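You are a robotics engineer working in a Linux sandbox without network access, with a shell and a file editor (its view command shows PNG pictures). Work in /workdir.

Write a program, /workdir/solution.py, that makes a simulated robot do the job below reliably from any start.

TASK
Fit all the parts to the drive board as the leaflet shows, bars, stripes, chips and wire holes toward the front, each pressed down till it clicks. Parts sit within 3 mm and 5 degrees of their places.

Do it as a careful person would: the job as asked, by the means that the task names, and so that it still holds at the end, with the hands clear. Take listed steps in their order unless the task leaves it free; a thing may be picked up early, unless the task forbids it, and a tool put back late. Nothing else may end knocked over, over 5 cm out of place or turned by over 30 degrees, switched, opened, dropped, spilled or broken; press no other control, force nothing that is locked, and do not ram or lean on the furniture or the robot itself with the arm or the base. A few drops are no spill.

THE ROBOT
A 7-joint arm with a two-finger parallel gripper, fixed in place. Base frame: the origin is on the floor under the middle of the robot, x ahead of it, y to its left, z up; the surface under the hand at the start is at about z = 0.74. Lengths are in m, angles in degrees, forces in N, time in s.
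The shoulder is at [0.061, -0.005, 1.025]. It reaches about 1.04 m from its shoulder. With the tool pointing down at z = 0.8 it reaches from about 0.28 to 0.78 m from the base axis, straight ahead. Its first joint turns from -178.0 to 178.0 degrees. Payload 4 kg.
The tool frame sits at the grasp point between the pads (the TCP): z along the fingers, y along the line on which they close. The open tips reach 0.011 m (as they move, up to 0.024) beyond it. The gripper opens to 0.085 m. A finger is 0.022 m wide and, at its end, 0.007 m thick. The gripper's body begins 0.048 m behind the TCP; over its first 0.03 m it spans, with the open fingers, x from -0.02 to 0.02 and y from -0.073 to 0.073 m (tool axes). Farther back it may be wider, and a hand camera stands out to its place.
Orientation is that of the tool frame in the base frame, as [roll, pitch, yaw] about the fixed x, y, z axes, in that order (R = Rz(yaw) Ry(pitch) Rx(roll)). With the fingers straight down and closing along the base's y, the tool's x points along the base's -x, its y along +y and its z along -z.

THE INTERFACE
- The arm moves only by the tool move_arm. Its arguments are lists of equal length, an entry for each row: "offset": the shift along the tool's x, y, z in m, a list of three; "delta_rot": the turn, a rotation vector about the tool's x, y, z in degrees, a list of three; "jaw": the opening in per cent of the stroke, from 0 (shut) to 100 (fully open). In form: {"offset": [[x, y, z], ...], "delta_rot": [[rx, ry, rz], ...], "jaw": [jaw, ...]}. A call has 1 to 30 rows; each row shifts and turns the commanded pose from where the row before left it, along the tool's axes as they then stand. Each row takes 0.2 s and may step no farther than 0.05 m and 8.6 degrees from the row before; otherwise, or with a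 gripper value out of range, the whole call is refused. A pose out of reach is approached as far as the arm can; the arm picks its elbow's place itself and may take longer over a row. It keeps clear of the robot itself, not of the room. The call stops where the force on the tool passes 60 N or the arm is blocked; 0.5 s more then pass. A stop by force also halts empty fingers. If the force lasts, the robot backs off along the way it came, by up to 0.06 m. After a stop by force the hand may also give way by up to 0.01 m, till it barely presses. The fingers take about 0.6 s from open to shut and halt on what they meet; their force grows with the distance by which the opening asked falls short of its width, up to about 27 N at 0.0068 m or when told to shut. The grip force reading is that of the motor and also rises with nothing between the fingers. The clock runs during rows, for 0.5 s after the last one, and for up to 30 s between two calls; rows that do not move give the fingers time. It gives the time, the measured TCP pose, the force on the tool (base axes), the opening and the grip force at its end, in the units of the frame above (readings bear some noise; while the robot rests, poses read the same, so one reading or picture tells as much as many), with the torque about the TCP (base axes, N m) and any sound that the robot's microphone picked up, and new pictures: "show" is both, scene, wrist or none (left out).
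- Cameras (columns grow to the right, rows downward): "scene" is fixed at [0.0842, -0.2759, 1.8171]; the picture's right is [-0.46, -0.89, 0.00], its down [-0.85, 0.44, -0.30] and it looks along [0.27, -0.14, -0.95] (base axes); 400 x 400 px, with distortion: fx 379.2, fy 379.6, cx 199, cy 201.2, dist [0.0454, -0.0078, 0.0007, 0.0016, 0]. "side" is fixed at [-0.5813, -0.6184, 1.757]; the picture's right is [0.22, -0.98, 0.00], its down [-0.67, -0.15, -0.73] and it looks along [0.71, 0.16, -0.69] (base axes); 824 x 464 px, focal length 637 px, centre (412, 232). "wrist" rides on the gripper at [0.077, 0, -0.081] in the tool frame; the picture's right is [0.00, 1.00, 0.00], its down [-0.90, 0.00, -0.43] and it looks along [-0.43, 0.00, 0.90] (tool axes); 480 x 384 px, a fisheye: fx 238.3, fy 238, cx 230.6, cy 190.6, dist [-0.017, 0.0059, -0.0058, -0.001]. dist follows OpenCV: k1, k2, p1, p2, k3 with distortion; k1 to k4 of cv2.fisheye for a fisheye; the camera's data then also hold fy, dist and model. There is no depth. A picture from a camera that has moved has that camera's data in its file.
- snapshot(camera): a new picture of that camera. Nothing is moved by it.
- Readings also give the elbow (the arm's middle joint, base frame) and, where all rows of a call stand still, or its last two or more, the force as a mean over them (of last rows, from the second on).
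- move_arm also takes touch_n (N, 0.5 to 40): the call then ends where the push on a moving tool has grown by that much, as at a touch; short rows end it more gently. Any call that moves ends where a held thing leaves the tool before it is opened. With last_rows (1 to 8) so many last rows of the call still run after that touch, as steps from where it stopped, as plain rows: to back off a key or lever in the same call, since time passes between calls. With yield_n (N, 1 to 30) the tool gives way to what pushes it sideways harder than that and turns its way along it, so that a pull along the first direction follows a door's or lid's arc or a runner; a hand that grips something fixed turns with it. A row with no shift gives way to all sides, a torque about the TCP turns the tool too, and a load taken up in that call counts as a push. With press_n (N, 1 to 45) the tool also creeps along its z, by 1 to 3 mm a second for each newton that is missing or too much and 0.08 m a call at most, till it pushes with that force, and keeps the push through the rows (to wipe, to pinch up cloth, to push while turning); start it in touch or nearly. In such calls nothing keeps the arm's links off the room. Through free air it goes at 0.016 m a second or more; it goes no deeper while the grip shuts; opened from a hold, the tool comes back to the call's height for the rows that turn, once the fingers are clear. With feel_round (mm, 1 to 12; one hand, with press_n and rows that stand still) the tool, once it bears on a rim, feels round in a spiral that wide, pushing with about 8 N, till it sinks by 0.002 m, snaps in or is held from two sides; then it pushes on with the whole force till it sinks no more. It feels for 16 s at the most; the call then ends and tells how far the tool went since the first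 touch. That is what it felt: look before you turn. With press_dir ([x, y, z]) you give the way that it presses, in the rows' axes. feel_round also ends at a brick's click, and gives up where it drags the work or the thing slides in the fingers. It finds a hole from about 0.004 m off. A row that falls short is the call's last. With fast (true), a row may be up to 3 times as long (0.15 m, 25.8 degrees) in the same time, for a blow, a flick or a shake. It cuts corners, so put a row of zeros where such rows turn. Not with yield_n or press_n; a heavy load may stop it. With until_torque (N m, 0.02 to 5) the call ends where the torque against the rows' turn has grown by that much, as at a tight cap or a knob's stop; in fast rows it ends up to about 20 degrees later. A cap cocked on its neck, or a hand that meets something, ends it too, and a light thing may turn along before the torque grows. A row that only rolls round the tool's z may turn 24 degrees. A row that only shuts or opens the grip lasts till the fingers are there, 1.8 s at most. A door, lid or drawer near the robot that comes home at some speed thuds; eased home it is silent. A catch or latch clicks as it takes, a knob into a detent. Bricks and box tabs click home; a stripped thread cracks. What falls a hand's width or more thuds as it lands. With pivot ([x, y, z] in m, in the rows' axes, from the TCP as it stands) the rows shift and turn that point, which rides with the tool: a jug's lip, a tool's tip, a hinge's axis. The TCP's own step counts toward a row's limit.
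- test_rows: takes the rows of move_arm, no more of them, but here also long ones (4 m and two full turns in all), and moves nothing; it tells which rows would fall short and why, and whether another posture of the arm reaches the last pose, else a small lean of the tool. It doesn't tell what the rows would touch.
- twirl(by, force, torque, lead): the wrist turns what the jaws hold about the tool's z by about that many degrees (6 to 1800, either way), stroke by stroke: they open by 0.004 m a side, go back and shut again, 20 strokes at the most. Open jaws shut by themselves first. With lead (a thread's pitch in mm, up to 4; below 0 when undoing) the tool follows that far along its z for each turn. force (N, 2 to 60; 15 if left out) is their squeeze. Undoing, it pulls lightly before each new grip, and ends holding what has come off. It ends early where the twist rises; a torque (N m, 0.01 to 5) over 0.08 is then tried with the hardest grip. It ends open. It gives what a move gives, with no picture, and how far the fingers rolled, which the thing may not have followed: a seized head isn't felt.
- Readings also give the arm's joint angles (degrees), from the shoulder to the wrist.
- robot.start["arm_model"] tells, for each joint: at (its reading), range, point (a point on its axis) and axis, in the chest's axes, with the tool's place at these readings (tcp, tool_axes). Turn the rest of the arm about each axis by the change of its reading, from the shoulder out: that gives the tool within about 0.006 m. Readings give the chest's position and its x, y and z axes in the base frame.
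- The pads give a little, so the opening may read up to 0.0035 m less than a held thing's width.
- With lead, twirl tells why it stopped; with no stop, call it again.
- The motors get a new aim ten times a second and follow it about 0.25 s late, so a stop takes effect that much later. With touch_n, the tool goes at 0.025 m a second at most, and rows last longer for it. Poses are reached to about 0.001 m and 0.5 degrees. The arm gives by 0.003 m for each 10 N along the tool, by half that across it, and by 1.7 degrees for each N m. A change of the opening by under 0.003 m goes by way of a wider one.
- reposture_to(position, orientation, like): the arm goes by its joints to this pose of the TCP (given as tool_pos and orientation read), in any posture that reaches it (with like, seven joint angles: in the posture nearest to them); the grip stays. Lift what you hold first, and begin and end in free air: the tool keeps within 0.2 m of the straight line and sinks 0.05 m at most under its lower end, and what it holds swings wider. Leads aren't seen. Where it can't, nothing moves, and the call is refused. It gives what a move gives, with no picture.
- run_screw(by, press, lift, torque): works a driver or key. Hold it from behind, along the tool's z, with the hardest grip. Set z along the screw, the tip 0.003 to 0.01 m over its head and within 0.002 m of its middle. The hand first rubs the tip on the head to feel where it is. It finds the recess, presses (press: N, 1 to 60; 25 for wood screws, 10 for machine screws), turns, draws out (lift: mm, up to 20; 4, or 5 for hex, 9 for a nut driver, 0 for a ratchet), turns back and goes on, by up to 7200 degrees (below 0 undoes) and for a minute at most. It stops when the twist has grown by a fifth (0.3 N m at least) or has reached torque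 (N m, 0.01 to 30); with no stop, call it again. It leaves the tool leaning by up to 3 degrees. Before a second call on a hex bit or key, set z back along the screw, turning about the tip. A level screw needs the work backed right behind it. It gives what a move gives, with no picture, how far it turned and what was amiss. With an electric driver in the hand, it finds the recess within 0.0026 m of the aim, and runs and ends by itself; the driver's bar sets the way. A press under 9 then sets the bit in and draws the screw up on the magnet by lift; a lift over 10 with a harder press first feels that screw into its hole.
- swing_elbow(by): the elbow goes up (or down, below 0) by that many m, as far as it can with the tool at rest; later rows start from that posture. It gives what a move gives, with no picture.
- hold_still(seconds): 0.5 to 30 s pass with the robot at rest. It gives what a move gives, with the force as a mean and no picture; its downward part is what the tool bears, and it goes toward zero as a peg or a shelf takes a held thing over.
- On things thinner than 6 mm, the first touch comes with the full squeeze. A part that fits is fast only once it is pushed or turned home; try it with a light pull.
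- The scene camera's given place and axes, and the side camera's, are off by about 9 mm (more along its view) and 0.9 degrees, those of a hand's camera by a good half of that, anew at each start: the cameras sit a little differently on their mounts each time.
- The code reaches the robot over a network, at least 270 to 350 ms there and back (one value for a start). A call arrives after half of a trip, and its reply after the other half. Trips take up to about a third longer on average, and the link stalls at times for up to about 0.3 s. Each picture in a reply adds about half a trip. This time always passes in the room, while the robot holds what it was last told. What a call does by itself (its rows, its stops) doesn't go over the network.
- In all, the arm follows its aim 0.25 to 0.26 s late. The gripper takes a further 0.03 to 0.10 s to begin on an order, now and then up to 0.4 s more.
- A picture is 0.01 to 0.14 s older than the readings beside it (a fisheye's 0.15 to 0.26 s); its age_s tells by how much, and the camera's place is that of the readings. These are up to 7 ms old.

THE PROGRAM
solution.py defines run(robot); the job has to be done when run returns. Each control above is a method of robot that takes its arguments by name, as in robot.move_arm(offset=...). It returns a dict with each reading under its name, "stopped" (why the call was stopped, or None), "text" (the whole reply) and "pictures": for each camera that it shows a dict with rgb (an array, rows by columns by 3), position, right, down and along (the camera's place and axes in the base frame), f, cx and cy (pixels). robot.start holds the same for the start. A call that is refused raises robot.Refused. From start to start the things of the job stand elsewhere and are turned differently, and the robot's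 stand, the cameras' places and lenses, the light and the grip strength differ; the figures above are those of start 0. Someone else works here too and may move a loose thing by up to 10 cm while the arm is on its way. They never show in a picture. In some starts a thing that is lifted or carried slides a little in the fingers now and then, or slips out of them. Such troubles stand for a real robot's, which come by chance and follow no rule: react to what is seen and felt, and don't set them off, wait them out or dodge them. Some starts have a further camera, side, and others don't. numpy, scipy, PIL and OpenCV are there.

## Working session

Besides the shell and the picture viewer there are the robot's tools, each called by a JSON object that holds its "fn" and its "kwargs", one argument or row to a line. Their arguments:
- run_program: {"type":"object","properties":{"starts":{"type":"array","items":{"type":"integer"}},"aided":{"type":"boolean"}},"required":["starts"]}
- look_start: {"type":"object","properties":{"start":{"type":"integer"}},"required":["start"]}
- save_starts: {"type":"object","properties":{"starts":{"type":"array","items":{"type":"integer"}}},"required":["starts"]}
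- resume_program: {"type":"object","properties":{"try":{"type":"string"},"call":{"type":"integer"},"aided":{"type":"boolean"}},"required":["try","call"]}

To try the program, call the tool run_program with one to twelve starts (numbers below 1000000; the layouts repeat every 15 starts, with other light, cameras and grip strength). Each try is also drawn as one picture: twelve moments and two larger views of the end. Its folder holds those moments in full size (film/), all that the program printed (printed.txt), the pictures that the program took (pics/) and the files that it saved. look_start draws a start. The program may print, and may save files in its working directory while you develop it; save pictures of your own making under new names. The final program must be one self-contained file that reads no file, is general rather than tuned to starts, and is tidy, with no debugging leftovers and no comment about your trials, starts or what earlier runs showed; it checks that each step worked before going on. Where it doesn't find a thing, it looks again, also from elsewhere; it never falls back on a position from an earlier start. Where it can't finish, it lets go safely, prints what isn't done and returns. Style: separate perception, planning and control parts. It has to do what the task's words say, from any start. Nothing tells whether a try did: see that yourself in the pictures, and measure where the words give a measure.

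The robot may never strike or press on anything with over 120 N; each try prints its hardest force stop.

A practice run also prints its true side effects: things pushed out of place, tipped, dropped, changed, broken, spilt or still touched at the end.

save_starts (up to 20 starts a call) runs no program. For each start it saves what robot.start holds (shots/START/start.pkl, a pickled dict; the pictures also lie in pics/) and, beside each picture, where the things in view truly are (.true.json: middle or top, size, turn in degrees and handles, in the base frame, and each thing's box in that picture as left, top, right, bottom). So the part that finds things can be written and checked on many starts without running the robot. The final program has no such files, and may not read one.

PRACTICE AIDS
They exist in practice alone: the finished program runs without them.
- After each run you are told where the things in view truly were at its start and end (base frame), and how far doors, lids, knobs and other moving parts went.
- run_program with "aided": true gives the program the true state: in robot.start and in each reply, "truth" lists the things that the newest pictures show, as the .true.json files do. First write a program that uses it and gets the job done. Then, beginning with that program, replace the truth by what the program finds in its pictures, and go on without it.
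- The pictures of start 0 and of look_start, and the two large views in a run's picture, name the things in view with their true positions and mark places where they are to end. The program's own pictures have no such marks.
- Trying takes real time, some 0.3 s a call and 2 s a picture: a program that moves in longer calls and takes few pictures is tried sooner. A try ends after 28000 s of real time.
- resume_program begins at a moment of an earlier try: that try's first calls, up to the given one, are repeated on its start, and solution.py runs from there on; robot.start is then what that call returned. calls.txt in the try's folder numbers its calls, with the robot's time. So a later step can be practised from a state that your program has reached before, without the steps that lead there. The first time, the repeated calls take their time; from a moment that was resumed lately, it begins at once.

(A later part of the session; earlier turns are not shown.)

```bash
cd /workdir && cat dev/src/80_arm.py dev/src/75_routes.py dev/src/35_board.py dev/src/55_scene.py
```

```text
# =============================================================================
# Control: the arm
# =============================================================================

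class Arm:
    """The robot's controls in terms of poses in the base frame.

    The aim is the commanded pose, and the bias is the twist by which the tool has lately come to rest off it.
    """

    def __init__(self, robot):
        self.robot = robot
        self.kinematics = Kinematics(robot.start)
        self.jaw = STROKE
        self.clicked, self.pops = False, []
        self.note(robot.start)
        self.aim, self.bias = self.pose, np.zeros(6)

    def note(self, reply):
        self.reply = reply
        self.pose = frame(Rotation.from_euler("xyz", reply["orientation"], degrees=True).as_matrix(),
                          reply["tool_pos"])
        self.joints = np.array(reply["joint angles"])
        self.opening = max(reply["grip_width"], 0.0)
        self.force = np.array(reply.get("mean force", reply["force"]))
        self.stopped = reply["stopped"]
        sounds = " ".join(line for line in reply["text"].splitlines() if line.startswith("heard"))
        for sound in re.findall("snap|click|pop", sounds):
            self.clicked = sound != "pop"
            if not self.clicked:
                self.pops.append(self.pose[:3, 3])
        if sounds: trace('sound', sounds)  # DEV

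    def settle(self, aim, trust=1.0):
        """Takes a pose for the commanded one, and learns from how far the tool rests off it."""
        miss = np.r_[(self.pose - aim)[:3, 3], np.radians(rotvec(self.pose[:3, :3] @ aim[:3, :3].T))]
        self.aim, self.bias = aim, trust * miss + (1 - trust) * self.bias

    def near(self, pose):
        distance, angle = apart(pose, self.pose)
        return distance < 0.01 and angle < 5

    def rows(self, path, step, swing=8.0):
        """Rows that lead the commanded pose through the poses of the path."""
        offsets, rotations, pose = [], [], self.aim
        for goal in path:
            distance, angle = apart(pose, goal)
            count = int(max(distance / step, angle / swing)) + 1
            for following in [between(pose, goal, (row + 1) / count) for row in range(count)]:
                change = inverse(pose) @ following
                offsets.append(change[:3, 3].tolist())
                rotations.append(rotvec(change[:3, :3]).tolist())
                pose = following
        return offsets, rotations

    def send(self, offsets, rotations, **options):
        """Runs rows; False if the arm was stopped or fell short."""
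        for first in range(0, len(offsets), 30):
            chunk = slice(first, first + 30)
            self.note(self.robot.move_arm(offset=offsets[chunk], delta_rot=rotations[chunk],
                                          jaw=[100 * self.jaw / STROKE] * len(offsets[chunk]), **options))
            if self.stopped or "out of reach" in self.reply["text"]:
                return False
        return True

    def rest(self, rows, **options):
        still = [[0, 0, 0]] * rows
        if not self.send(still, still, **options):
            self.settle(self.pose)

    def move(self, *path, step=0.04, **options):
        """Moves through the poses; False if the arm was stopped or didn't get there."""
        start, goal = self.aim, path[-1]
        if self.send(*self.rows(path, step), **options):
            if not self.near(goal):
                self.rest(3)
                trace('lag', offset(self.pose, goal, np.eye(3), np.zeros(3)), self.joints)  # DEV
            if self.near(goal):
                self.settle(goal, np.clip(apart(start, goal)[0] / 0.03, 0.6, 1))
            else:
                self.settle(self.pose)
            return True
        if "row's line" in self.reply["text"]:
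            line = (goal - start)[:3, 3]
            share = (self.pose - start)[:3, 3] @ line / (line @ line + 1e-12)
            self.settle(between(start, goal, np.clip(share, 0, 1)))
        else:
            self.settle(self.pose)
        return not self.stopped and self.near(goal)

    def steer(self, goal, step, **options):
        """A short straight move that allows for the bias."""
        return self.move(nudged(goal, -self.bias, goal[:3, 3]), step=step, **options)

    def shift(self, by, step, **options):
        return self.move(shifted(self.aim, by), step=step, **options)

    def press(self, newtons, **options):
        """Pushes straight down with a force."""
        self.rest(3, press_n=newtons, press_dir=(-self.aim[2, :3]).tolist(), **options)
        self.settle(self.pose)

    def press_till_click(self, newtons):
        """Pushes down, and gives way to the side load that makes a part bind."""
        for _ in range(4):
            self.press(newtons)
            trace('press', self.pose[:3, 3] / MM, self.force, self.clicked)  # DEV
            aside = self.force * (1, 1, 0)
            if self.clicked or np.linalg.norm(aside) < 1.5:
                break
            self.shift(aside * 0.22 * MM, 0.002)

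    def relax(self):
        """Backs off till the tool barely presses."""
        for _ in range(4):
            self.rest(2)
            if self.force[2] < 2.0:
                break
            self.shift(self.force * (0.15, 0.15, 0.42) * MM, 0.004)
            self.settle(self.pose)

    def raise_elbow(self):
        self.note(self.robot.swing_elbow(by=0.3))

    def can_follow(self, path):
        offsets, rotations = self.rows(path[:-3:1 + len(path) // 24] + path[-3:], step=1.0, swing=90.0)
        try:
            reply = self.robot.test_rows(offset=offsets, delta_rot=rotations, jaw=[100] * len(offsets))
        except self.robot.Refused:
            return False
        self.tested = reply["text"]  # DEV
        return "would fall short" not in reply

    def set_jaw(self, opening):
        self.jaw = float(np.clip(opening, 0, STROKE))
        self.rest(3)

    def swing(self, pose, like):
        """Goes to the pose by the joints; False if that was refused or stopped."""
        angles = Rotation.from_matrix(pose[:3, :3]).as_euler("xyz", degrees=True)
        try:
            self.note(self.robot.reposture_to(position=pose[:3, 3].tolist(), orientation=angles.tolist(),
                                              like=like.tolist()))
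        except self.robot.Refused:
            trace('swing refused', self.joints, like)  # DEV
            return False
        self.settle(self.pose if self.stopped else pose)
        return not self.stopped

    def look(self):
        """A picture from the hand, taken at rest."""
        self.rest(1, show="wrist")
        return View(self.reply["pictures"]["wrist"], self.pose, self.opening)


# =============================================================================
# Planning: routes and viewpoints
# =============================================================================

HEADROOM = 0.018


def raised(path, terrain, points):
    """The path lifted, without dips, till the points that ride with the tool pass well over the terrain."""
    heights = ndimage.maximum_filter1d(path[:, 2, 3] + np.maximum(HEADROOM - terrain.lowest(path, points, 20), 0), 5)
    path = path.copy()
    path[:, 2, 3] = np.minimum(np.maximum.accumulate(heights), np.maximum.accumulate(heights[::-1])[::-1])
    return path[::2]


def routes(kinematics, start, joints, goal, terrain, points):
    """Paths that rise, cross over and come down to the goal, the easiest first."""
    twist = kinematics.twist(joints, kinematics.posture(goal, joints))
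    for roll in (twist, twist - np.copysign(360, twist)):
        paths = [raised(kinematics.arc(start, goal, roll, inward), terrain, points) for inward in (0, 0.08, 0.18)]
        paths.sort(key=lambda path: 0.005 * len(path) + path[:, 2, 3].max() + 0.3 * np.isinf(kinematics.strains(path)).mean())
        yield from ([path[0], *path, path[-1], goal] for path in paths)


def steep_viewpoints(kinematics, camera, point, side):
    """Easy tool poses from which the hand camera, turned to a side, looks down on a point."""
    rotations = [pointing_down(heading(point - kinematics.shoulder) + side, pitch) for pitch in (10, 0, 20, -10)]
    poses = [frame(each, point - each @ (camera[:3, 3] + 0.19 * camera[:3, 2])) for each in rotations]
    return [pose for pose, strain in zip(poses, kinematics.strains(poses)) if strain < 2]


def viewpoints(kinematics, camera, point, distance, things, terrain, tool, earlier):
    """Tool poses from which the hand camera looks at a point, the best first.

    Sights that differ from those of the earlier views are preferred.
    """
    outward = heading(point - kinematics.shoulder)
    rotations = [pointing_down(outward + side, pitch) for side in range(-150, 151, 30) for pitch in range(-20, 61, 10)]
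    poses = np.array([frame(rotation, point - rotation @ (camera[:3, 3] + distance * farther * camera[:3, 2]))
                      for farther in (1, 1.25, 1.6, 2) for rotation in rotations])
    eyes = (poses @ camera)[:, :3, 3]
    sights = unit(eyes - point)
    costs = 0.5 * kinematics.strains(poses) + 2.5 * np.log(np.linalg.norm(eyes - point, axis=1) / distance)
    costs += [apart(pose, tool)[1] / 150 for pose in poses] + 1.5 * np.abs(sights[:, 2] - (0.8 if earlier else 0.93))
    costs[terrain.lowest(poses, np.vstack(hand_points(STROKE)), 20) < HEADROOM] = np.inf
    for view in earlier:
        costs += 3 * np.maximum(0.9 - np.linalg.norm(sights - unit(view.eye - point), axis=1), 0)
    cloud = point + 0.012 * sphere_points(8) * (1, 1, 0.3)
    hidden = [shape.blocks(carry(inverse(pose), cloud), sights[:, None] @ pose[:3, :3]) for shape, pose in things]
    costs += 4 * np.any(hidden, 0).mean(1)
    return [poses[index] for index in np.argsort(costs)[:6] if np.isfinite(costs[index])]


# =============================================================================
# Perception: the board and the hand camera's mount
# =============================================================================


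def plane_grid(half_x, half_y, cell, level=0.0):
    """Points of a level plane, laid out like a picture from above."""
    x, y = np.meshgrid(np.arange(-half_x, half_x + cell / 2, cell), np.arange(half_y, -half_y - cell / 2, -cell))
    return np.stack([x, y, np.full(x.shape, level)], -1)


@functools.lru_cache
def board_pattern(cell):
    """The empty board from above, in rough colours."""
    paint = {"laminate": (70, 125, 80), "green": (55, 110, 60), "white": (200, 200, 180),
             "metal": (190, 190, 175), "black": (55, 55, 55)}
    colours = np.float32([paint[solid.material] for solid in BOARD.solids] + [(95, 120, 130)])
    grid = plane_grid(0.156, 0.096, cell, 0.03)
    eye = 5 * Z
    index = cast(BOARD.solids, eye, unit(grid.reshape(-1, 3) - eye))[1]
    return cv2.GaussianBlur(colours[index].reshape(grid.shape), (0, 0), 0.8)


def match_board(view, middle, half, yaws, cell=3 * MM):
    """The board pose that fits the picture best within a square, and the likeness (up to 1)."""
    pattern = board_pattern(cell)
    grid = plane_grid(half + 0.156, half + 0.096, cell, 0.03)
    best = (-1.0, None)
    for yaw in yaws:
        plane = frame(turn(Z, yaw), (*middle[:2], BENCH))
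        likeness = cv2.matchTemplate(view.sample(view.project(carry(plane, grid))), pattern, cv2.TM_CCOEFF_NORMED)
        _, peak, _, (column, row) = cv2.minMaxLoc(likeness)
        if peak > best[0]:
            at = grid[row + pattern.shape[0] // 2, column + pattern.shape[1] // 2] * (1, 1, 0)
            best = (peak, plane @ frame(None, at))
    return best[1], best[0]


def locate_board(view, middle, half):
    """Searches all turns coarsely, then finely round the best."""
    pose, _ = match_board(view, middle, half, range(0, 360, 4), cell=6 * MM)
    return match_board(view, pose[:3, 3], 0.018, heading(pose[:3, 0]) + np.arange(-4, 4.1, 0.5))


def match_sockets(view, board, reach, cell=0.8 * MM):
    """Finds the white sockets' tops up to reach pixels away; each counts as two edges."""
    found = []
    for top in (solid.corners[4:] for solid in BOARD.bodies if solid.material == "white"):
        if not view.shows(carry(board, top)).all():
            continue
        middle = carry(board, top.mean(0))
        pixel = np.linalg.norm(middle - view.eye) / view.focal[0]
        pattern = np.pad(np.ones(np.int32(np.ptp(top, axis=0)[1::-1] / cell + 0.5), np.float32), 5)
        half = (np.array(pattern.shape[::-1]) - 1 + 2 * round(reach * pixel / cell)) * cell / 2
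        grid = carry(board, top.mean(0) + plane_grid(*half, cell))
        likeness = cv2.matchTemplate(view.sample(view.project(grid)).min(-1), pattern, cv2.TM_CCOEFF_NORMED)
        _, peak, _, (column, row) = cv2.minMaxLoc(likeness)
        shift = grid[row:row + pattern.shape[0], column:column + pattern.shape[1]].mean((0, 1)) - middle
        first = unit(np.cross(middle - view.eye, board[:3, 0]))
        for across in (first, unit(np.cross(middle - view.eye, first))):
            found.append((middle, across, across @ shift, pixel, np.clip(3 * peak - 1, 0, 1)))
    columns = [np.array(column) for column in zip(*found)] or [np.zeros((0, 3))] * 2 + [np.zeros(0)] * 3
    return EdgeMatches(*columns)


def match_board_edges(view, board, reach):
    return match_edges(view, BOARD, board, reach)


def solve_edges(blocks, stiffness, pull, reach):
    """Robust least squares over (matches, rows) blocks, with a spring on each unknown."""
    change = np.zeros(len(stiffness))
    for scale in (reach, reach / 2, reach / 3):
        normal, right = np.diag(stiffness), stiffness * pull
        for matches, rows in blocks:
            weighted = rows.T * matches.weights(max(scale, 0.6), matches.offset - rows @ change)
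            normal, right = normal + weighted @ rows, right + weighted @ matches.offset
        change = np.linalg.solve(normal, right)
    return change


def edge_share(matches):
    """The share of the edge points that the pictures confirm."""
    found = [each.strength * (np.abs(each.offset) < 0.8 * each.pixel) for each in matches]
    return np.concatenate(found).sum() / (sum(map(len, found)) + 10)


def calibrate(views, board, mount):
    """Fits the board's pose and the camera's mount to the board's edges.

    The mount is the camera's true pose in its given pose. Each view may also be a little
    off by itself. Returns the two poses and the share of edges that were confirmed.
    """
    spread = [0.05, 0.05, 0.0001, 0.0001, 0.0001, 0.2] + [0.006] * 3 + [0.012] * 3
    spread += ([0.35 * MM] * 3 + [0.001] * 3) * len(views)
    moved = np.zeros(len(spread))
    for match, reach in [(match_sockets, r) for r in (20, 10, 6)] + [(match_board_edges, r) for r in (2.5, 2, 1.5, 1.5)]:
        blocks = []
        for number, view in enumerate(views):
            own = slice(12 + 6 * number, 18 + 6 * number)
            view.pose = view.given @ mount
            view.pose = nudged(view.pose, moved[own], view.eye)
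            matches = match(view, board, reach)
            rows = np.zeros((len(matches.offset), len(spread)))
            rows[:, :6], rows[:, own] = matches.rows(board[:3, 3]), -matches.rows(view.eye)
            rows[:, 6:12] = rows[:, own] @ np.kron(np.eye(2), view.pose[:3, :3])
            blocks.append((matches, rows))
        change = solve_edges(blocks, np.power(spread, -2.0), -moved, reach)
        moved += change
        board = nudged(board, change[:6], board[:3, 3])
        mount = mount @ nudged(np.eye(4), change[6:12], np.zeros(3))
    return levelled(board), mount, edge_share([matches for matches, _ in blocks])


def levelled(pose):
    """The nearest pose that stands flat on the bench."""
    return frame(turn(Z, heading(pose[:3, 0])), (*pose[:2, 3], BENCH))


@dataclass
class Scene:
    """What is known to be where."""
    board: np.ndarray
    trays: dict = field(default_factory=dict)
    tall: list = field(default_factory=list)
    bare: np.ndarray = None
    loose: list = field(default_factory=list)
    fitted: list = field(default_factory=list)
    ground: Terrain = None

    def __post_init__(self):
        if self.ground is None:
            guesses = [(UNCHARTED, self.board)]
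            self.ground = Terrain(self.board).adding(self.furniture + guesses)

    @property
    def furniture(self):
        return [(BOARD, self.board), *[(TRAYS[side], pose) for side, pose in self.trays.items()], *self.tall]

    def parts(self, without=()):
        return ([(seat.kind.shape, self.board @ seat.pose) for seat in self.fitted]
                + [(part.kind.shape, part.pose) for part in self.loose if part not in without])

    def things(self, without=()):
        return self.furniture + self.parts(without)

    def terrain(self, without=()):
        return self.ground.adding(self.parts(without))

    def empty_seats(self):
        return [seat for seat in LEAFLET_ORDER if seat not in self.fitted]

    def loose_of(self, kind):
        return [part for part in self.loose if part.kind is kind]

    def unseen(self):
        """The kind of each part that is neither fitted nor known to lie anywhere."""
        kinds = [seat.kind for seat in self.empty_seats()]
        for part in self.loose:
            kinds.remove(part.kind)
        return kinds

    def avoid(self, point):
        """Takes the bench round a point for not bare."""
        self.bare &= np.linalg.norm((carry(self.board, plane_grid(*MAP_HALF, MAP_CELL)) - point)[..., :2], axis=-1) > 0.06

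    def map_furniture(self, views):
        for view in views:
            balance(view, self.board, self.furniture)
        self.trays, self.tall = locate_trays(views, self.board), locate_tall_things(views, self.board)
        for view in views:
            balance(view, self.board, self.furniture)
        self.ground = Terrain(self.board).adding(self.furniture)
        bench = material_map(views, self.board, "bench", 0).max(0).filled(0) > 0.5
        self.bare = ndimage.binary_erosion(ndimage.binary_closing(bench, iterations=8), iterations=12)
```

```bash
cd /workdir && cat dev/src/20_catalogue.py; cat dev/x4.py; cat dev/devlib.py
```

```text
# =============================================================================
# Catalogue: the parts, the board, the leaflet's order and the hand
# =============================================================================
# A part's origin is the middle of its body's underside, its front is -y and
# its pins point along -z. The board's origin is on the bench under its middle.

BENCH = 0.74
RIB_PITCH = 6.56


def on_top(x, y, level, material, at=(0, 0)):
    return box(x, y, (level - 0.05, level + 0.05), material, at, mark=Z)


def on_front(x, level, z, material, at=0):
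    return box(x, (level - 0.05, level + 0.05), z, material, (at, 0), mark=-Y)


@dataclass(eq=False)
class Kind:
    """A kind of part. Its first solid is its body, which looks alike in so many turns about z."""
    name: str
    solids: list
    symmetric: bool = False
    alike: int = 2
    spacing: float = 1.5
    lid: str = None

    def __post_init__(self):
        self.shape = Shape(self.solids, self.spacing)
        self.pin_length, self.height = -self.shape.low[2], self.shape.high[2]
        self.material = self.solids[0].material
        self.ribbed = self.material == "ribs"
        self.hub = self.shape.middle if self.ribbed else self.solids[0].centre

    def twins(self, pose):
        """The poses in which the body fills the same room, or its ribs fall on each other."""
        yaws = np.arange(0, 180 if self.symmetric else 360, 360 / self.alike)
        rolls, shifts = ((0, 90, 180, 270), (0, -RIB_PITCH, RIB_PITCH)) if self.ribbed else ((0, 180), (0,))
        rotations = [turn(X, roll) @ turn(Z, yaw) for roll in rolls for yaw in yaws]
        return [pose @ frame(rotation, self.hub - rotation @ self.hub + shift * MM * X)
                for shift in shifts for rotation in rotations]

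    def rests(self):
        """The ways in which it can rest on a level: the direction that is up, and the tilt that tips it."""
        hull = ConvexHull(self.shape.corners)
        rests = []
        for plane in np.unique(hull.equations.round(5), axis=0):
            foot = self.shape.corners[np.abs(self.shape.corners @ plane[:3] + plane[3]) < 0.05 * MM]
            outline = ((foot - self.hub) @ aligning(plane[:3], Z).T)[:, :2] / MM
            inside = cv2.pointPolygonTest(cv2.convexHull(np.float32(outline)), (0, 0), True) * MM
            if inside > 0:
                rests.append((-unit(plane[:3]), heading((-(self.hub @ plane[:3] + plane[3]), inside))))
        return rests


ALONG_X, ALONG_Y, ROUND = (4, 0.8), (0.8, 4), (1.6, 1.6)
FILM_PINS = [((x, 0), ROUND) for x in (-12, 12)]
FUSE_PINS = [((x, 0), (8, 1)) for x in (-8, 8)]
RELAY_PINS = [((-6, -5.5), ALONG_X), ((6, -5.5), ALONG_X), ((-6, 5.5), ALONG_X), ((6, 5.5), ALONG_Y)]
INDUCTOR_PINS = [((x, y), ROUND) for x in (-11, 11) for y in (-6, 6)]
MODULE_PINS = [((x, y), ALONG_X if y < 0 else ALONG_Y) for x in (-12, 12) for y in (-6, 6)]
CAN_PINS = [((-5, 0), ALONG_Y), ((5, 0), ALONG_X)]
TRANSFORMER_PINS = [(at, ROUND) for at in ((-15, -12), (15, -12), (-9, 12), (9, 12))]


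def pins(layout, length=7):
    return [box(*size, (-length, 0), "metal", at) for at, size in layout]


def fuse(colour):
    return Kind(f"{colour} fuse", [box(28.2, 8.2, (0, 22), colour), *pins(FUSE_PINS, 11)], symmetric=True)


def connector(ways):
    solids = [box(7.62 * ways + 1.8, 15, (0, 16), "green"), box(7.62 * ways - 3, 6.8, (-8, 0), "green")]
    for x in 7.62 * (np.arange(ways) - (ways - 1) / 2):
        solids += [on_front(4.5, -7.5, (4, 9.8), "black", x), on_top(3, 3, 16, "white", (x, 0))]
    return Kind(f"{ways}-way connector", solids)


def card(colour, material):
    solids = [box(40, 1.6, (3.5, 40), material), box(40, 7, (0, 3.5), "black"), box(36, 1.6, (-7, 0), "metal"),
              box((-14, 2), (-2.6, -0.8), (8.7, 24.5), "black"), box((5.6, 16.4), (-3.6, -0.8), (11.5, 16.5), "mirror")]
    return Kind(f"{colour} card", solids)


def round_capacitor():
    stripe = Solid([(-5.3, -11.25), (-1.8, -12.3), (1.8, -12.3), (5.3, -11.25), (4, -8.9), (-4, -8.9)], 5, 40.2, "white")
    score = np.array([(-7.2, -0.55), (7.2, -0.55), (7.2, 0.55), (-7.2, 0.55)])
    cross = [Solid(score @ turn(Z, angle)[:2, :2], 40.3, 40.4, "black", mark=Z) for angle in (45, 135)]
    solids = [rod(12.3, (0, 40.1), "brown"), rod(9.7, (40.1, 40.3), "metal", mark=Z), stripe, *cross, *pins(CAN_PINS)]
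    return Kind("round capacitor", solids, alike=36, lid="metal")


def heat_sink():
    fins = RIB_PITCH * np.arange(-3, 4)
    solids = [box(1.7, 29, (4, 23), "ribs", (x, 0)) for x in fins[1:-1]]
    solids += [box(1.7, 29, (-5, 23), "mirror", (x, 0)) for x in fins[::6]]
    solids += [box(37.6, 1.6, (-5, 0), "mirror", (0, y)) for y in (-13.7, 13.7)]
    solids += [box(37.6, 29, (0, 4), "mirror"), on_top(37.6, 28, 4, "ribs")]
    for x in fins:
        solids += [on_top(1.7, 29, 23, "crest", (x, 0)), on_front(1.7, -14.5, (4, 23), "crest", x),
                   box(1.7, (14.45, 14.55), (4, 23), "crest", (x, 0), mark=Y)]
    return Kind("heat sink", solids, symmetric=True, spacing=2.5)


FILM = Kind("film capacitor", [box(32, 15, (0, 24), "yellow"), *pins(FILM_PINS)], symmetric=True)
RELAY = Kind("relay", [box(22, 22, (0, 24), "black"), on_top(19, 19, 24, "print"),
                       on_top(18, 3, 24.05, "white", (0, -7.6)), *pins(RELAY_PINS)], alike=4)
INDUCTOR = Kind("ring inductor", [rod(14.2, 11, "copper", (17.3, 0), axis=1), box(32, 20, (0, 3), "black"),
                                  *pins(INDUCTOR_PINS)], symmetric=True)
MODULE = Kind("power module", [box(36, 24, (0, 18), "beige"), on_top(30, 3, 18, "black", (0, -8.5)),
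                               *pins(MODULE_PINS)])
CAN = round_capacitor()
TRANSFORMER = Kind("transformer", [box(42.4, 36.6, (0, 23), "navy"), box(31, 25, (23, 31.2), "navy"),
                                   on_top(31, 25, 31.2, "label"), on_top(26, 3, 31.25, "black", (0, -8.6)),
                                   *pins(TRANSFORMER_PINS)])


@dataclass(eq=False)
class Seat:
    """Where the leaflet puts a part, with the size and colour of the socket under it."""
    kind: Kind
    at: tuple
    socket: tuple = None
    material: str = "white"
    holes: list = ()

    @property
    def pose(self):
        return frame(None, np.multiply(self.at, MM))

    def solids(self):
        if self.socket is None:
            return []
        place, top = self.at[:2], self.at[2]
        holes = [on_top(*np.add(size, 1), top, "black", np.add(place, at)) for at, size in self.holes]
        return [box(*self.socket, (26.4, top), self.material, place), *holes]


LEAFLET_ORDER = [
    *[Seat(FILM, (x, 0, 33.8), (34.4, 17.4), "white", FILM_PINS) for x in (18, 62)],
    *[Seat(fuse(colour), (x, -54, 37.7), (33, 12.8), "black", FUSE_PINS)
      for colour, x in (("red", 18), ("blue", 60), ("orange", 102))],
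    *[Seat(connector(ways), (x, -54, 34.7), (7.62 * ways + 3.4, 14.9), "green", [((0, 0), (7.62 * ways - 4.5, 6.6))])
      for ways, x in ((3, -110), (2, -72), (4, -30))],
    *[Seat(RELAY, (x, -4, 33.8), (24.4, 24.4), "white", RELAY_PINS) for x in (-108, -68, -28)],
    Seat(card("red", "maroon"), (108, 12, 33.8), (41.6, 8.9), "black"),
    Seat(card("purple", "purple"), (108, -19, 33.8), (41.6, 8.9), "black"),
    Seat(INDUCTOR, (-44, 52, 33.8), (34.4, 22.4), "white", INDUCTOR_PINS),
    Seat(MODULE, (102, 55, 33.8), (36.4, 24.4), "white", MODULE_PINS),
    Seat(heat_sink(), (102, 55, 51.8)),
    *[Seat(CAN, (x, 52, 33.8), (26.4, 26.4), "white", CAN_PINS) for x in (5, 48)],
    Seat(TRANSFORMER, (-102, 50, 33.8), (44.4, 38.4), "white", TRANSFORMER_PINS),
]

BOARD = Shape([box(316, 190, (0, 8.2), "metal"), box(267, 160, (8.2, 26.4), "laminate"),
               box((133.4, 150), 161, (8.2, 27), "metal"), box((-150, -133.4), 161, (8.2, 27), "metal"),
               *[solid for seat in LEAFLET_ORDER for solid in seat.solids()]], spacing=2.5)

TRAY_TOP, POCKET_DEPTH = 18, 11
TRAY_POCKETS = {
    "left": [(-60, 62.3, 15.6, 5.4), (0, 62.3, 29.4, 17.4), (60, 62.3, 25.1, 15.1), (-60, 0, 27.4, 3.4),
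             (0, 0, 39, 3.4), (60, 0, 17.4, 16.4), (-60, -62.1, 17.4, 16.4), (0, -62.1, 25.6, 3.2),
             (60, -62.1, 28.9, 8.4)],
    "right": [(50.2, 58.5, 33.4, 27.4), (-60, 18.3, 39, 3.4), (0, 18.3, 15.6, 5.4), (-60, -27.8, 25.6, 3.2),
              (0, -27.8, 17.4, 16.4), (60, -27.8, 27.4, 3.4), (-60, -74, 13.7, 8.4), (0, -74, 25.6, 3.2),
              (60, -74, 21.4, 8.4)],
}
TRAYS = {side: Shape([box(179.6, 195.6, (0, TRAY_TOP), "foam"),
                      *[on_top(x, y, TRAY_TOP, "black", at) for *at, x, y in pockets]], spacing=3)
         for side, pockets in TRAY_POCKETS.items()}

LEAFLET = Shape([Solid([(0, 0), (200, 0), (146, 262)], -212, 212, "clutter", axis=0)], spacing=6)
UNCHARTED = Shape([box(1300, 840, (0, 60), "clutter"),
                   Solid([(150, 0), (420, 0), (420, 330), (320, 330)], -650, 650, "clutter", axis=0)])


STROKE = 0.085
WRIST = Shape([Solid([(-85, 39), (-130, 39), (-130, 110), (-96, 100), (-78, 78)], -22, 22, "black", axis=1),
               box((-70, 0), 90, (-190, -140), "white"), rod(48, (-360, -150), "white", sides=12)], spacing=20)


def finger_reach(opening):
    """How far the finger tips stand beyond the TCP."""
    return -0.033 + np.sqrt(0.0575 ** 2 - (opening / 2 - 0.0055) ** 2)


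def link(start, end, thickness, width):
    """A bar of the hand between two points (y, z), as wide as given along x."""
    along = unit(np.subtract(end, start)) * thickness / 2
    side = np.array([-along[1], along[0]])
    start, end = start - along, end + along
    return Solid([start - side, end - side, end + side, start + side], *span(width), "black", axis=0)


@functools.lru_cache(256)
def hand_shape(opening):
    """The gripper in the tool frame; the two pads come first."""
    half, tip = opening / 2 / MM, finger_reach(opening) / MM
    joint = np.array([half + 7.7, tip - 44.5])
    elbow = joint + (18, -6.5)
    swing = np.arctan2(joint[0] - 13.2, joint[1] + 77.5) - np.arctan2(37, 44) + np.arctan2(31.5, -4.1)
    crank = (30.6, -83.5) + 31.8 * np.array([np.sin(swing), np.cos(swing)])
    solids = [box(22, sorted((side * half, side * (half + 7.5))), (tip - 38, tip), "black") for side in (-1, 1)]
    rib = np.array([(7, -40), (15, -40), (12, -10), (7, -7.5)]) + (half, tip)
    root = np.array([13.2, -77.5])
    for mirror in ((-1, 1), (1, 1)):
        solids += [Solid((rib * mirror)[::mirror[0]], -7, 7, "black", axis=0),
                   link(joint * mirror, elbow * mirror, 12, 27),
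                   link(root * mirror, joint * mirror, 12, 28),
                   link(root * mirror, (0.33 * root + 0.67 * joint) * mirror, 13, 39),
                   link(crank * mirror, elbow * mirror, 13, 27)]
    solids += [box(64, 85, (-100, -59), "black"), rod(39, (-150, -70), "black", sides=12)]
    return Shape(solids)

CAP = 3400
def run(robot):
    global JOB
    JOB = job = Job(Counted(robot))
    job.survey()
    carry_on(job)

def carry_on(job):
    import traceback, resource
    skipped = []; advance = job.advance
    def capped(seat):
        if job.arm.reply['t'] > CAP: raise DeadEnd('time cap')
        try: advance(seat)
        except (Setback, DeadEnd): raise
        except Exception: trace('CRASH', traceback.format_exc(limit=-4)); raise Setback('crash')
    job.advance = capped
    for _ in range(40):
        for seat in [s for s in job.scene.empty_seats() if s not in skipped][:1]:
            n = LEAFLET_ORDER.index(seat)
            save_state(job, 'state%02d.pkl' % n)
            trace('=====', n, seat.kind.name, 'cpu %.0f rss %d' % (time.process_time(), resource.getrusage(0).ru_maxrss / 1024))
            try: job.fit(seat)
            except DeadEnd as e: trace('NOT DONE', e); skipped.append(seat)
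            job.heed_pops()
    save_state(job, 'state19.pkl'); trace('===== end')
    job.finish()
    for x in (-0.07, 0.07):
        job.look_at(carry(job.scene.board, (x, -0.01, 0.05)), 0.17)
    job.finish()
    _print('fitted', len(job.scene.fitted))


# ---- dev only ----
import pickle, time, os, json
np.set_printoptions(suppress=True, linewidth=200, precision=1)
KEPT = []
JOB = None
def trace(*a):
    t = JOB.arm.reply['t'] if JOB else 0
    with open('trace.txt', 'a') as f: print('%6.1f c%d v%d' % (t, CALLS[0], len(KEPT) - 1), *[round(x, 2) if isinstance(x, float) else x for x in a], file=f)
def keep(view):
    if JOB is None: return
    d = dict(view.__dict__); d['rgb'] = view.rgb.astype(np.uint8)
    d['scene'] = scene_state(JOB); KEPT.append(0)
    os.makedirs('views', exist_ok=True); pickle.dump(d, open('views/%03d.pkl' % (len(KEPT) - 1), 'wb'))
def scene_state(job):
    s = job.scene
    return dict(board=s.board, trays=s.trays, tall=[(None if sh is LEAFLET else sh.solids[0].corners, p) for sh, p in s.tall],
                loose=[(p.kind.name, p.pose) for p in s.loose], fitted=[LEAFLET_ORDER.index(x) for x in s.fitted],
                load=job.load and (job.load.part.kind.name, job.load.grip, job.load.width))
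def offset(a, b, axes, about):
    return '%s%s' % ((carry(a, about) - carry(b, about)) @ axes / MM, rotvec(a[:3, :3] @ b[:3, :3].T) @ axes)
def describe(s, part, scene):
    if s is None: return None
    return 'at %s tilt %.0f%s col %.2f edge %.2f top %.0f front %.0f moved %s' % (np.round(carry(inverse(scene.board), s.middle) / MM), angle_between(s.pose[:3, 2], Z),
        ' flat' * s.flat, s.colour, s.edges, s.sure_of_top, s.sure_of_front, offset(s.pose, part.pose, np.eye(3), s.kind.shape.middle))
def describe_transfer(t):
    lean = lambda T: angle_between(T[:3, 2], -Z) * (1 if T[2, 0] > 0 else -1)
    return '%s %s w%.0f lean %.0f>%.0f gaps %.1f %.1f cost %.1f %s' % (t.part.kind.name, 'rough' if t.rough else 'xyz'[np.abs(t.grasp[:3, 1]).argmax()], t.width / MM,
        lean(t.part.pose @ t.grasp), lean(t.goal @ t.grasp), t.pick_gap / MM, t.drop_gap / MM, t.cost, 'FINAL' * int(t.final))
USUAL = ('t', 'tool_pos', 'orientation', 'force', 'wrist_torque', 'grip_width', 'gripper_force', 'joint angles', 'elbow', 'chest position', 'chest axes', 'mean force')
def extra(reply): return [l for l in reply['text'].splitlines() if l.split(':')[0] not in USUAL and not l.startswith('stopped in')]
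CALLS = [0]
class Counted:
    def __init__(s, r): s.r = r; s.start = r.start; s.Refused = r.Refused
    def __getattr__(s, n):
        def call(**k):
            CALLS[0] += 1
            try: reply = getattr(s.r, n)(**k)
            except s.Refused as e:
                with open('replies.txt', 'a') as f: print(CALLS[0], n, 'REFUSED', e, file=f)
                raise
            with open('replies.txt', 'a') as f: print(CALLS[0], n, {a: (b if a not in ('offset', 'delta_rot', 'jaw') else len(b)) for a, b in k.items()}, ' | '.join(l for l in reply['text'].splitlines() if not l.startswith(('chest', 'elbow', 'joints allow'))), file=f)
            return reply
        return call
_print = print
def print(*a, **k):
    if 'file' not in k: trace('>>', *a)
    else: _print(*a, **k)
def save_state(job, name):
    pickle.dump(dict(scene_state(job), bare=job.scene.bare, mount=job.mount, camera=job.camera, gain=job.gain, calls=CALLS[0], start={k: v for k, v in job.robot.start.items()},
                     aim=job.arm.aim, jaw=job.arm.jaw), open(name, 'wb'))
def make_scene(d):
    kinds = {s.kind.name: s.kind for s in LEAFLET_ORDER}
    tall = [(LEAFLET if c is None else Shape([Solid(c[:len(c) // 2, :2] / MM, 0, 330, 'clutter')]), p) for c, p in d['tall']]
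    s = Scene(d['board'], d['trays'], tall, d.get('bare'), [Sighting(kinds[n], p, 0, 1, 1) for n, p in d['loose']], [LEAFLET_ORDER[i] for i in d['fitted']])
    s.ground = Terrain(s.board).adding(s.furniture)
    return s
def resumed(robot, run, state, view=None):
    global JOB
    S = pickle.load(open('/workdir/runs/%s/state%02d.pkl' % (run, state), 'rb'))
    c = Counted(robot); now = dict(robot.start); c.start = dict(S['start'])
    JOB = job = Job(c)
    job.arm.note(now); job.arm.aim = job.arm.pose; job.arm.jaw = min(job.arm.opening, STROKE)
    if view is not None: S.update(pickle.load(open('/workdir/runs/%s/views/%03d.pkl' % (run, view), 'rb'))['scene'])
    job.scene, job.mount, job.camera, job.gain = make_scene(S), S['mount'], S['camera'], S['gain']
    return job
```

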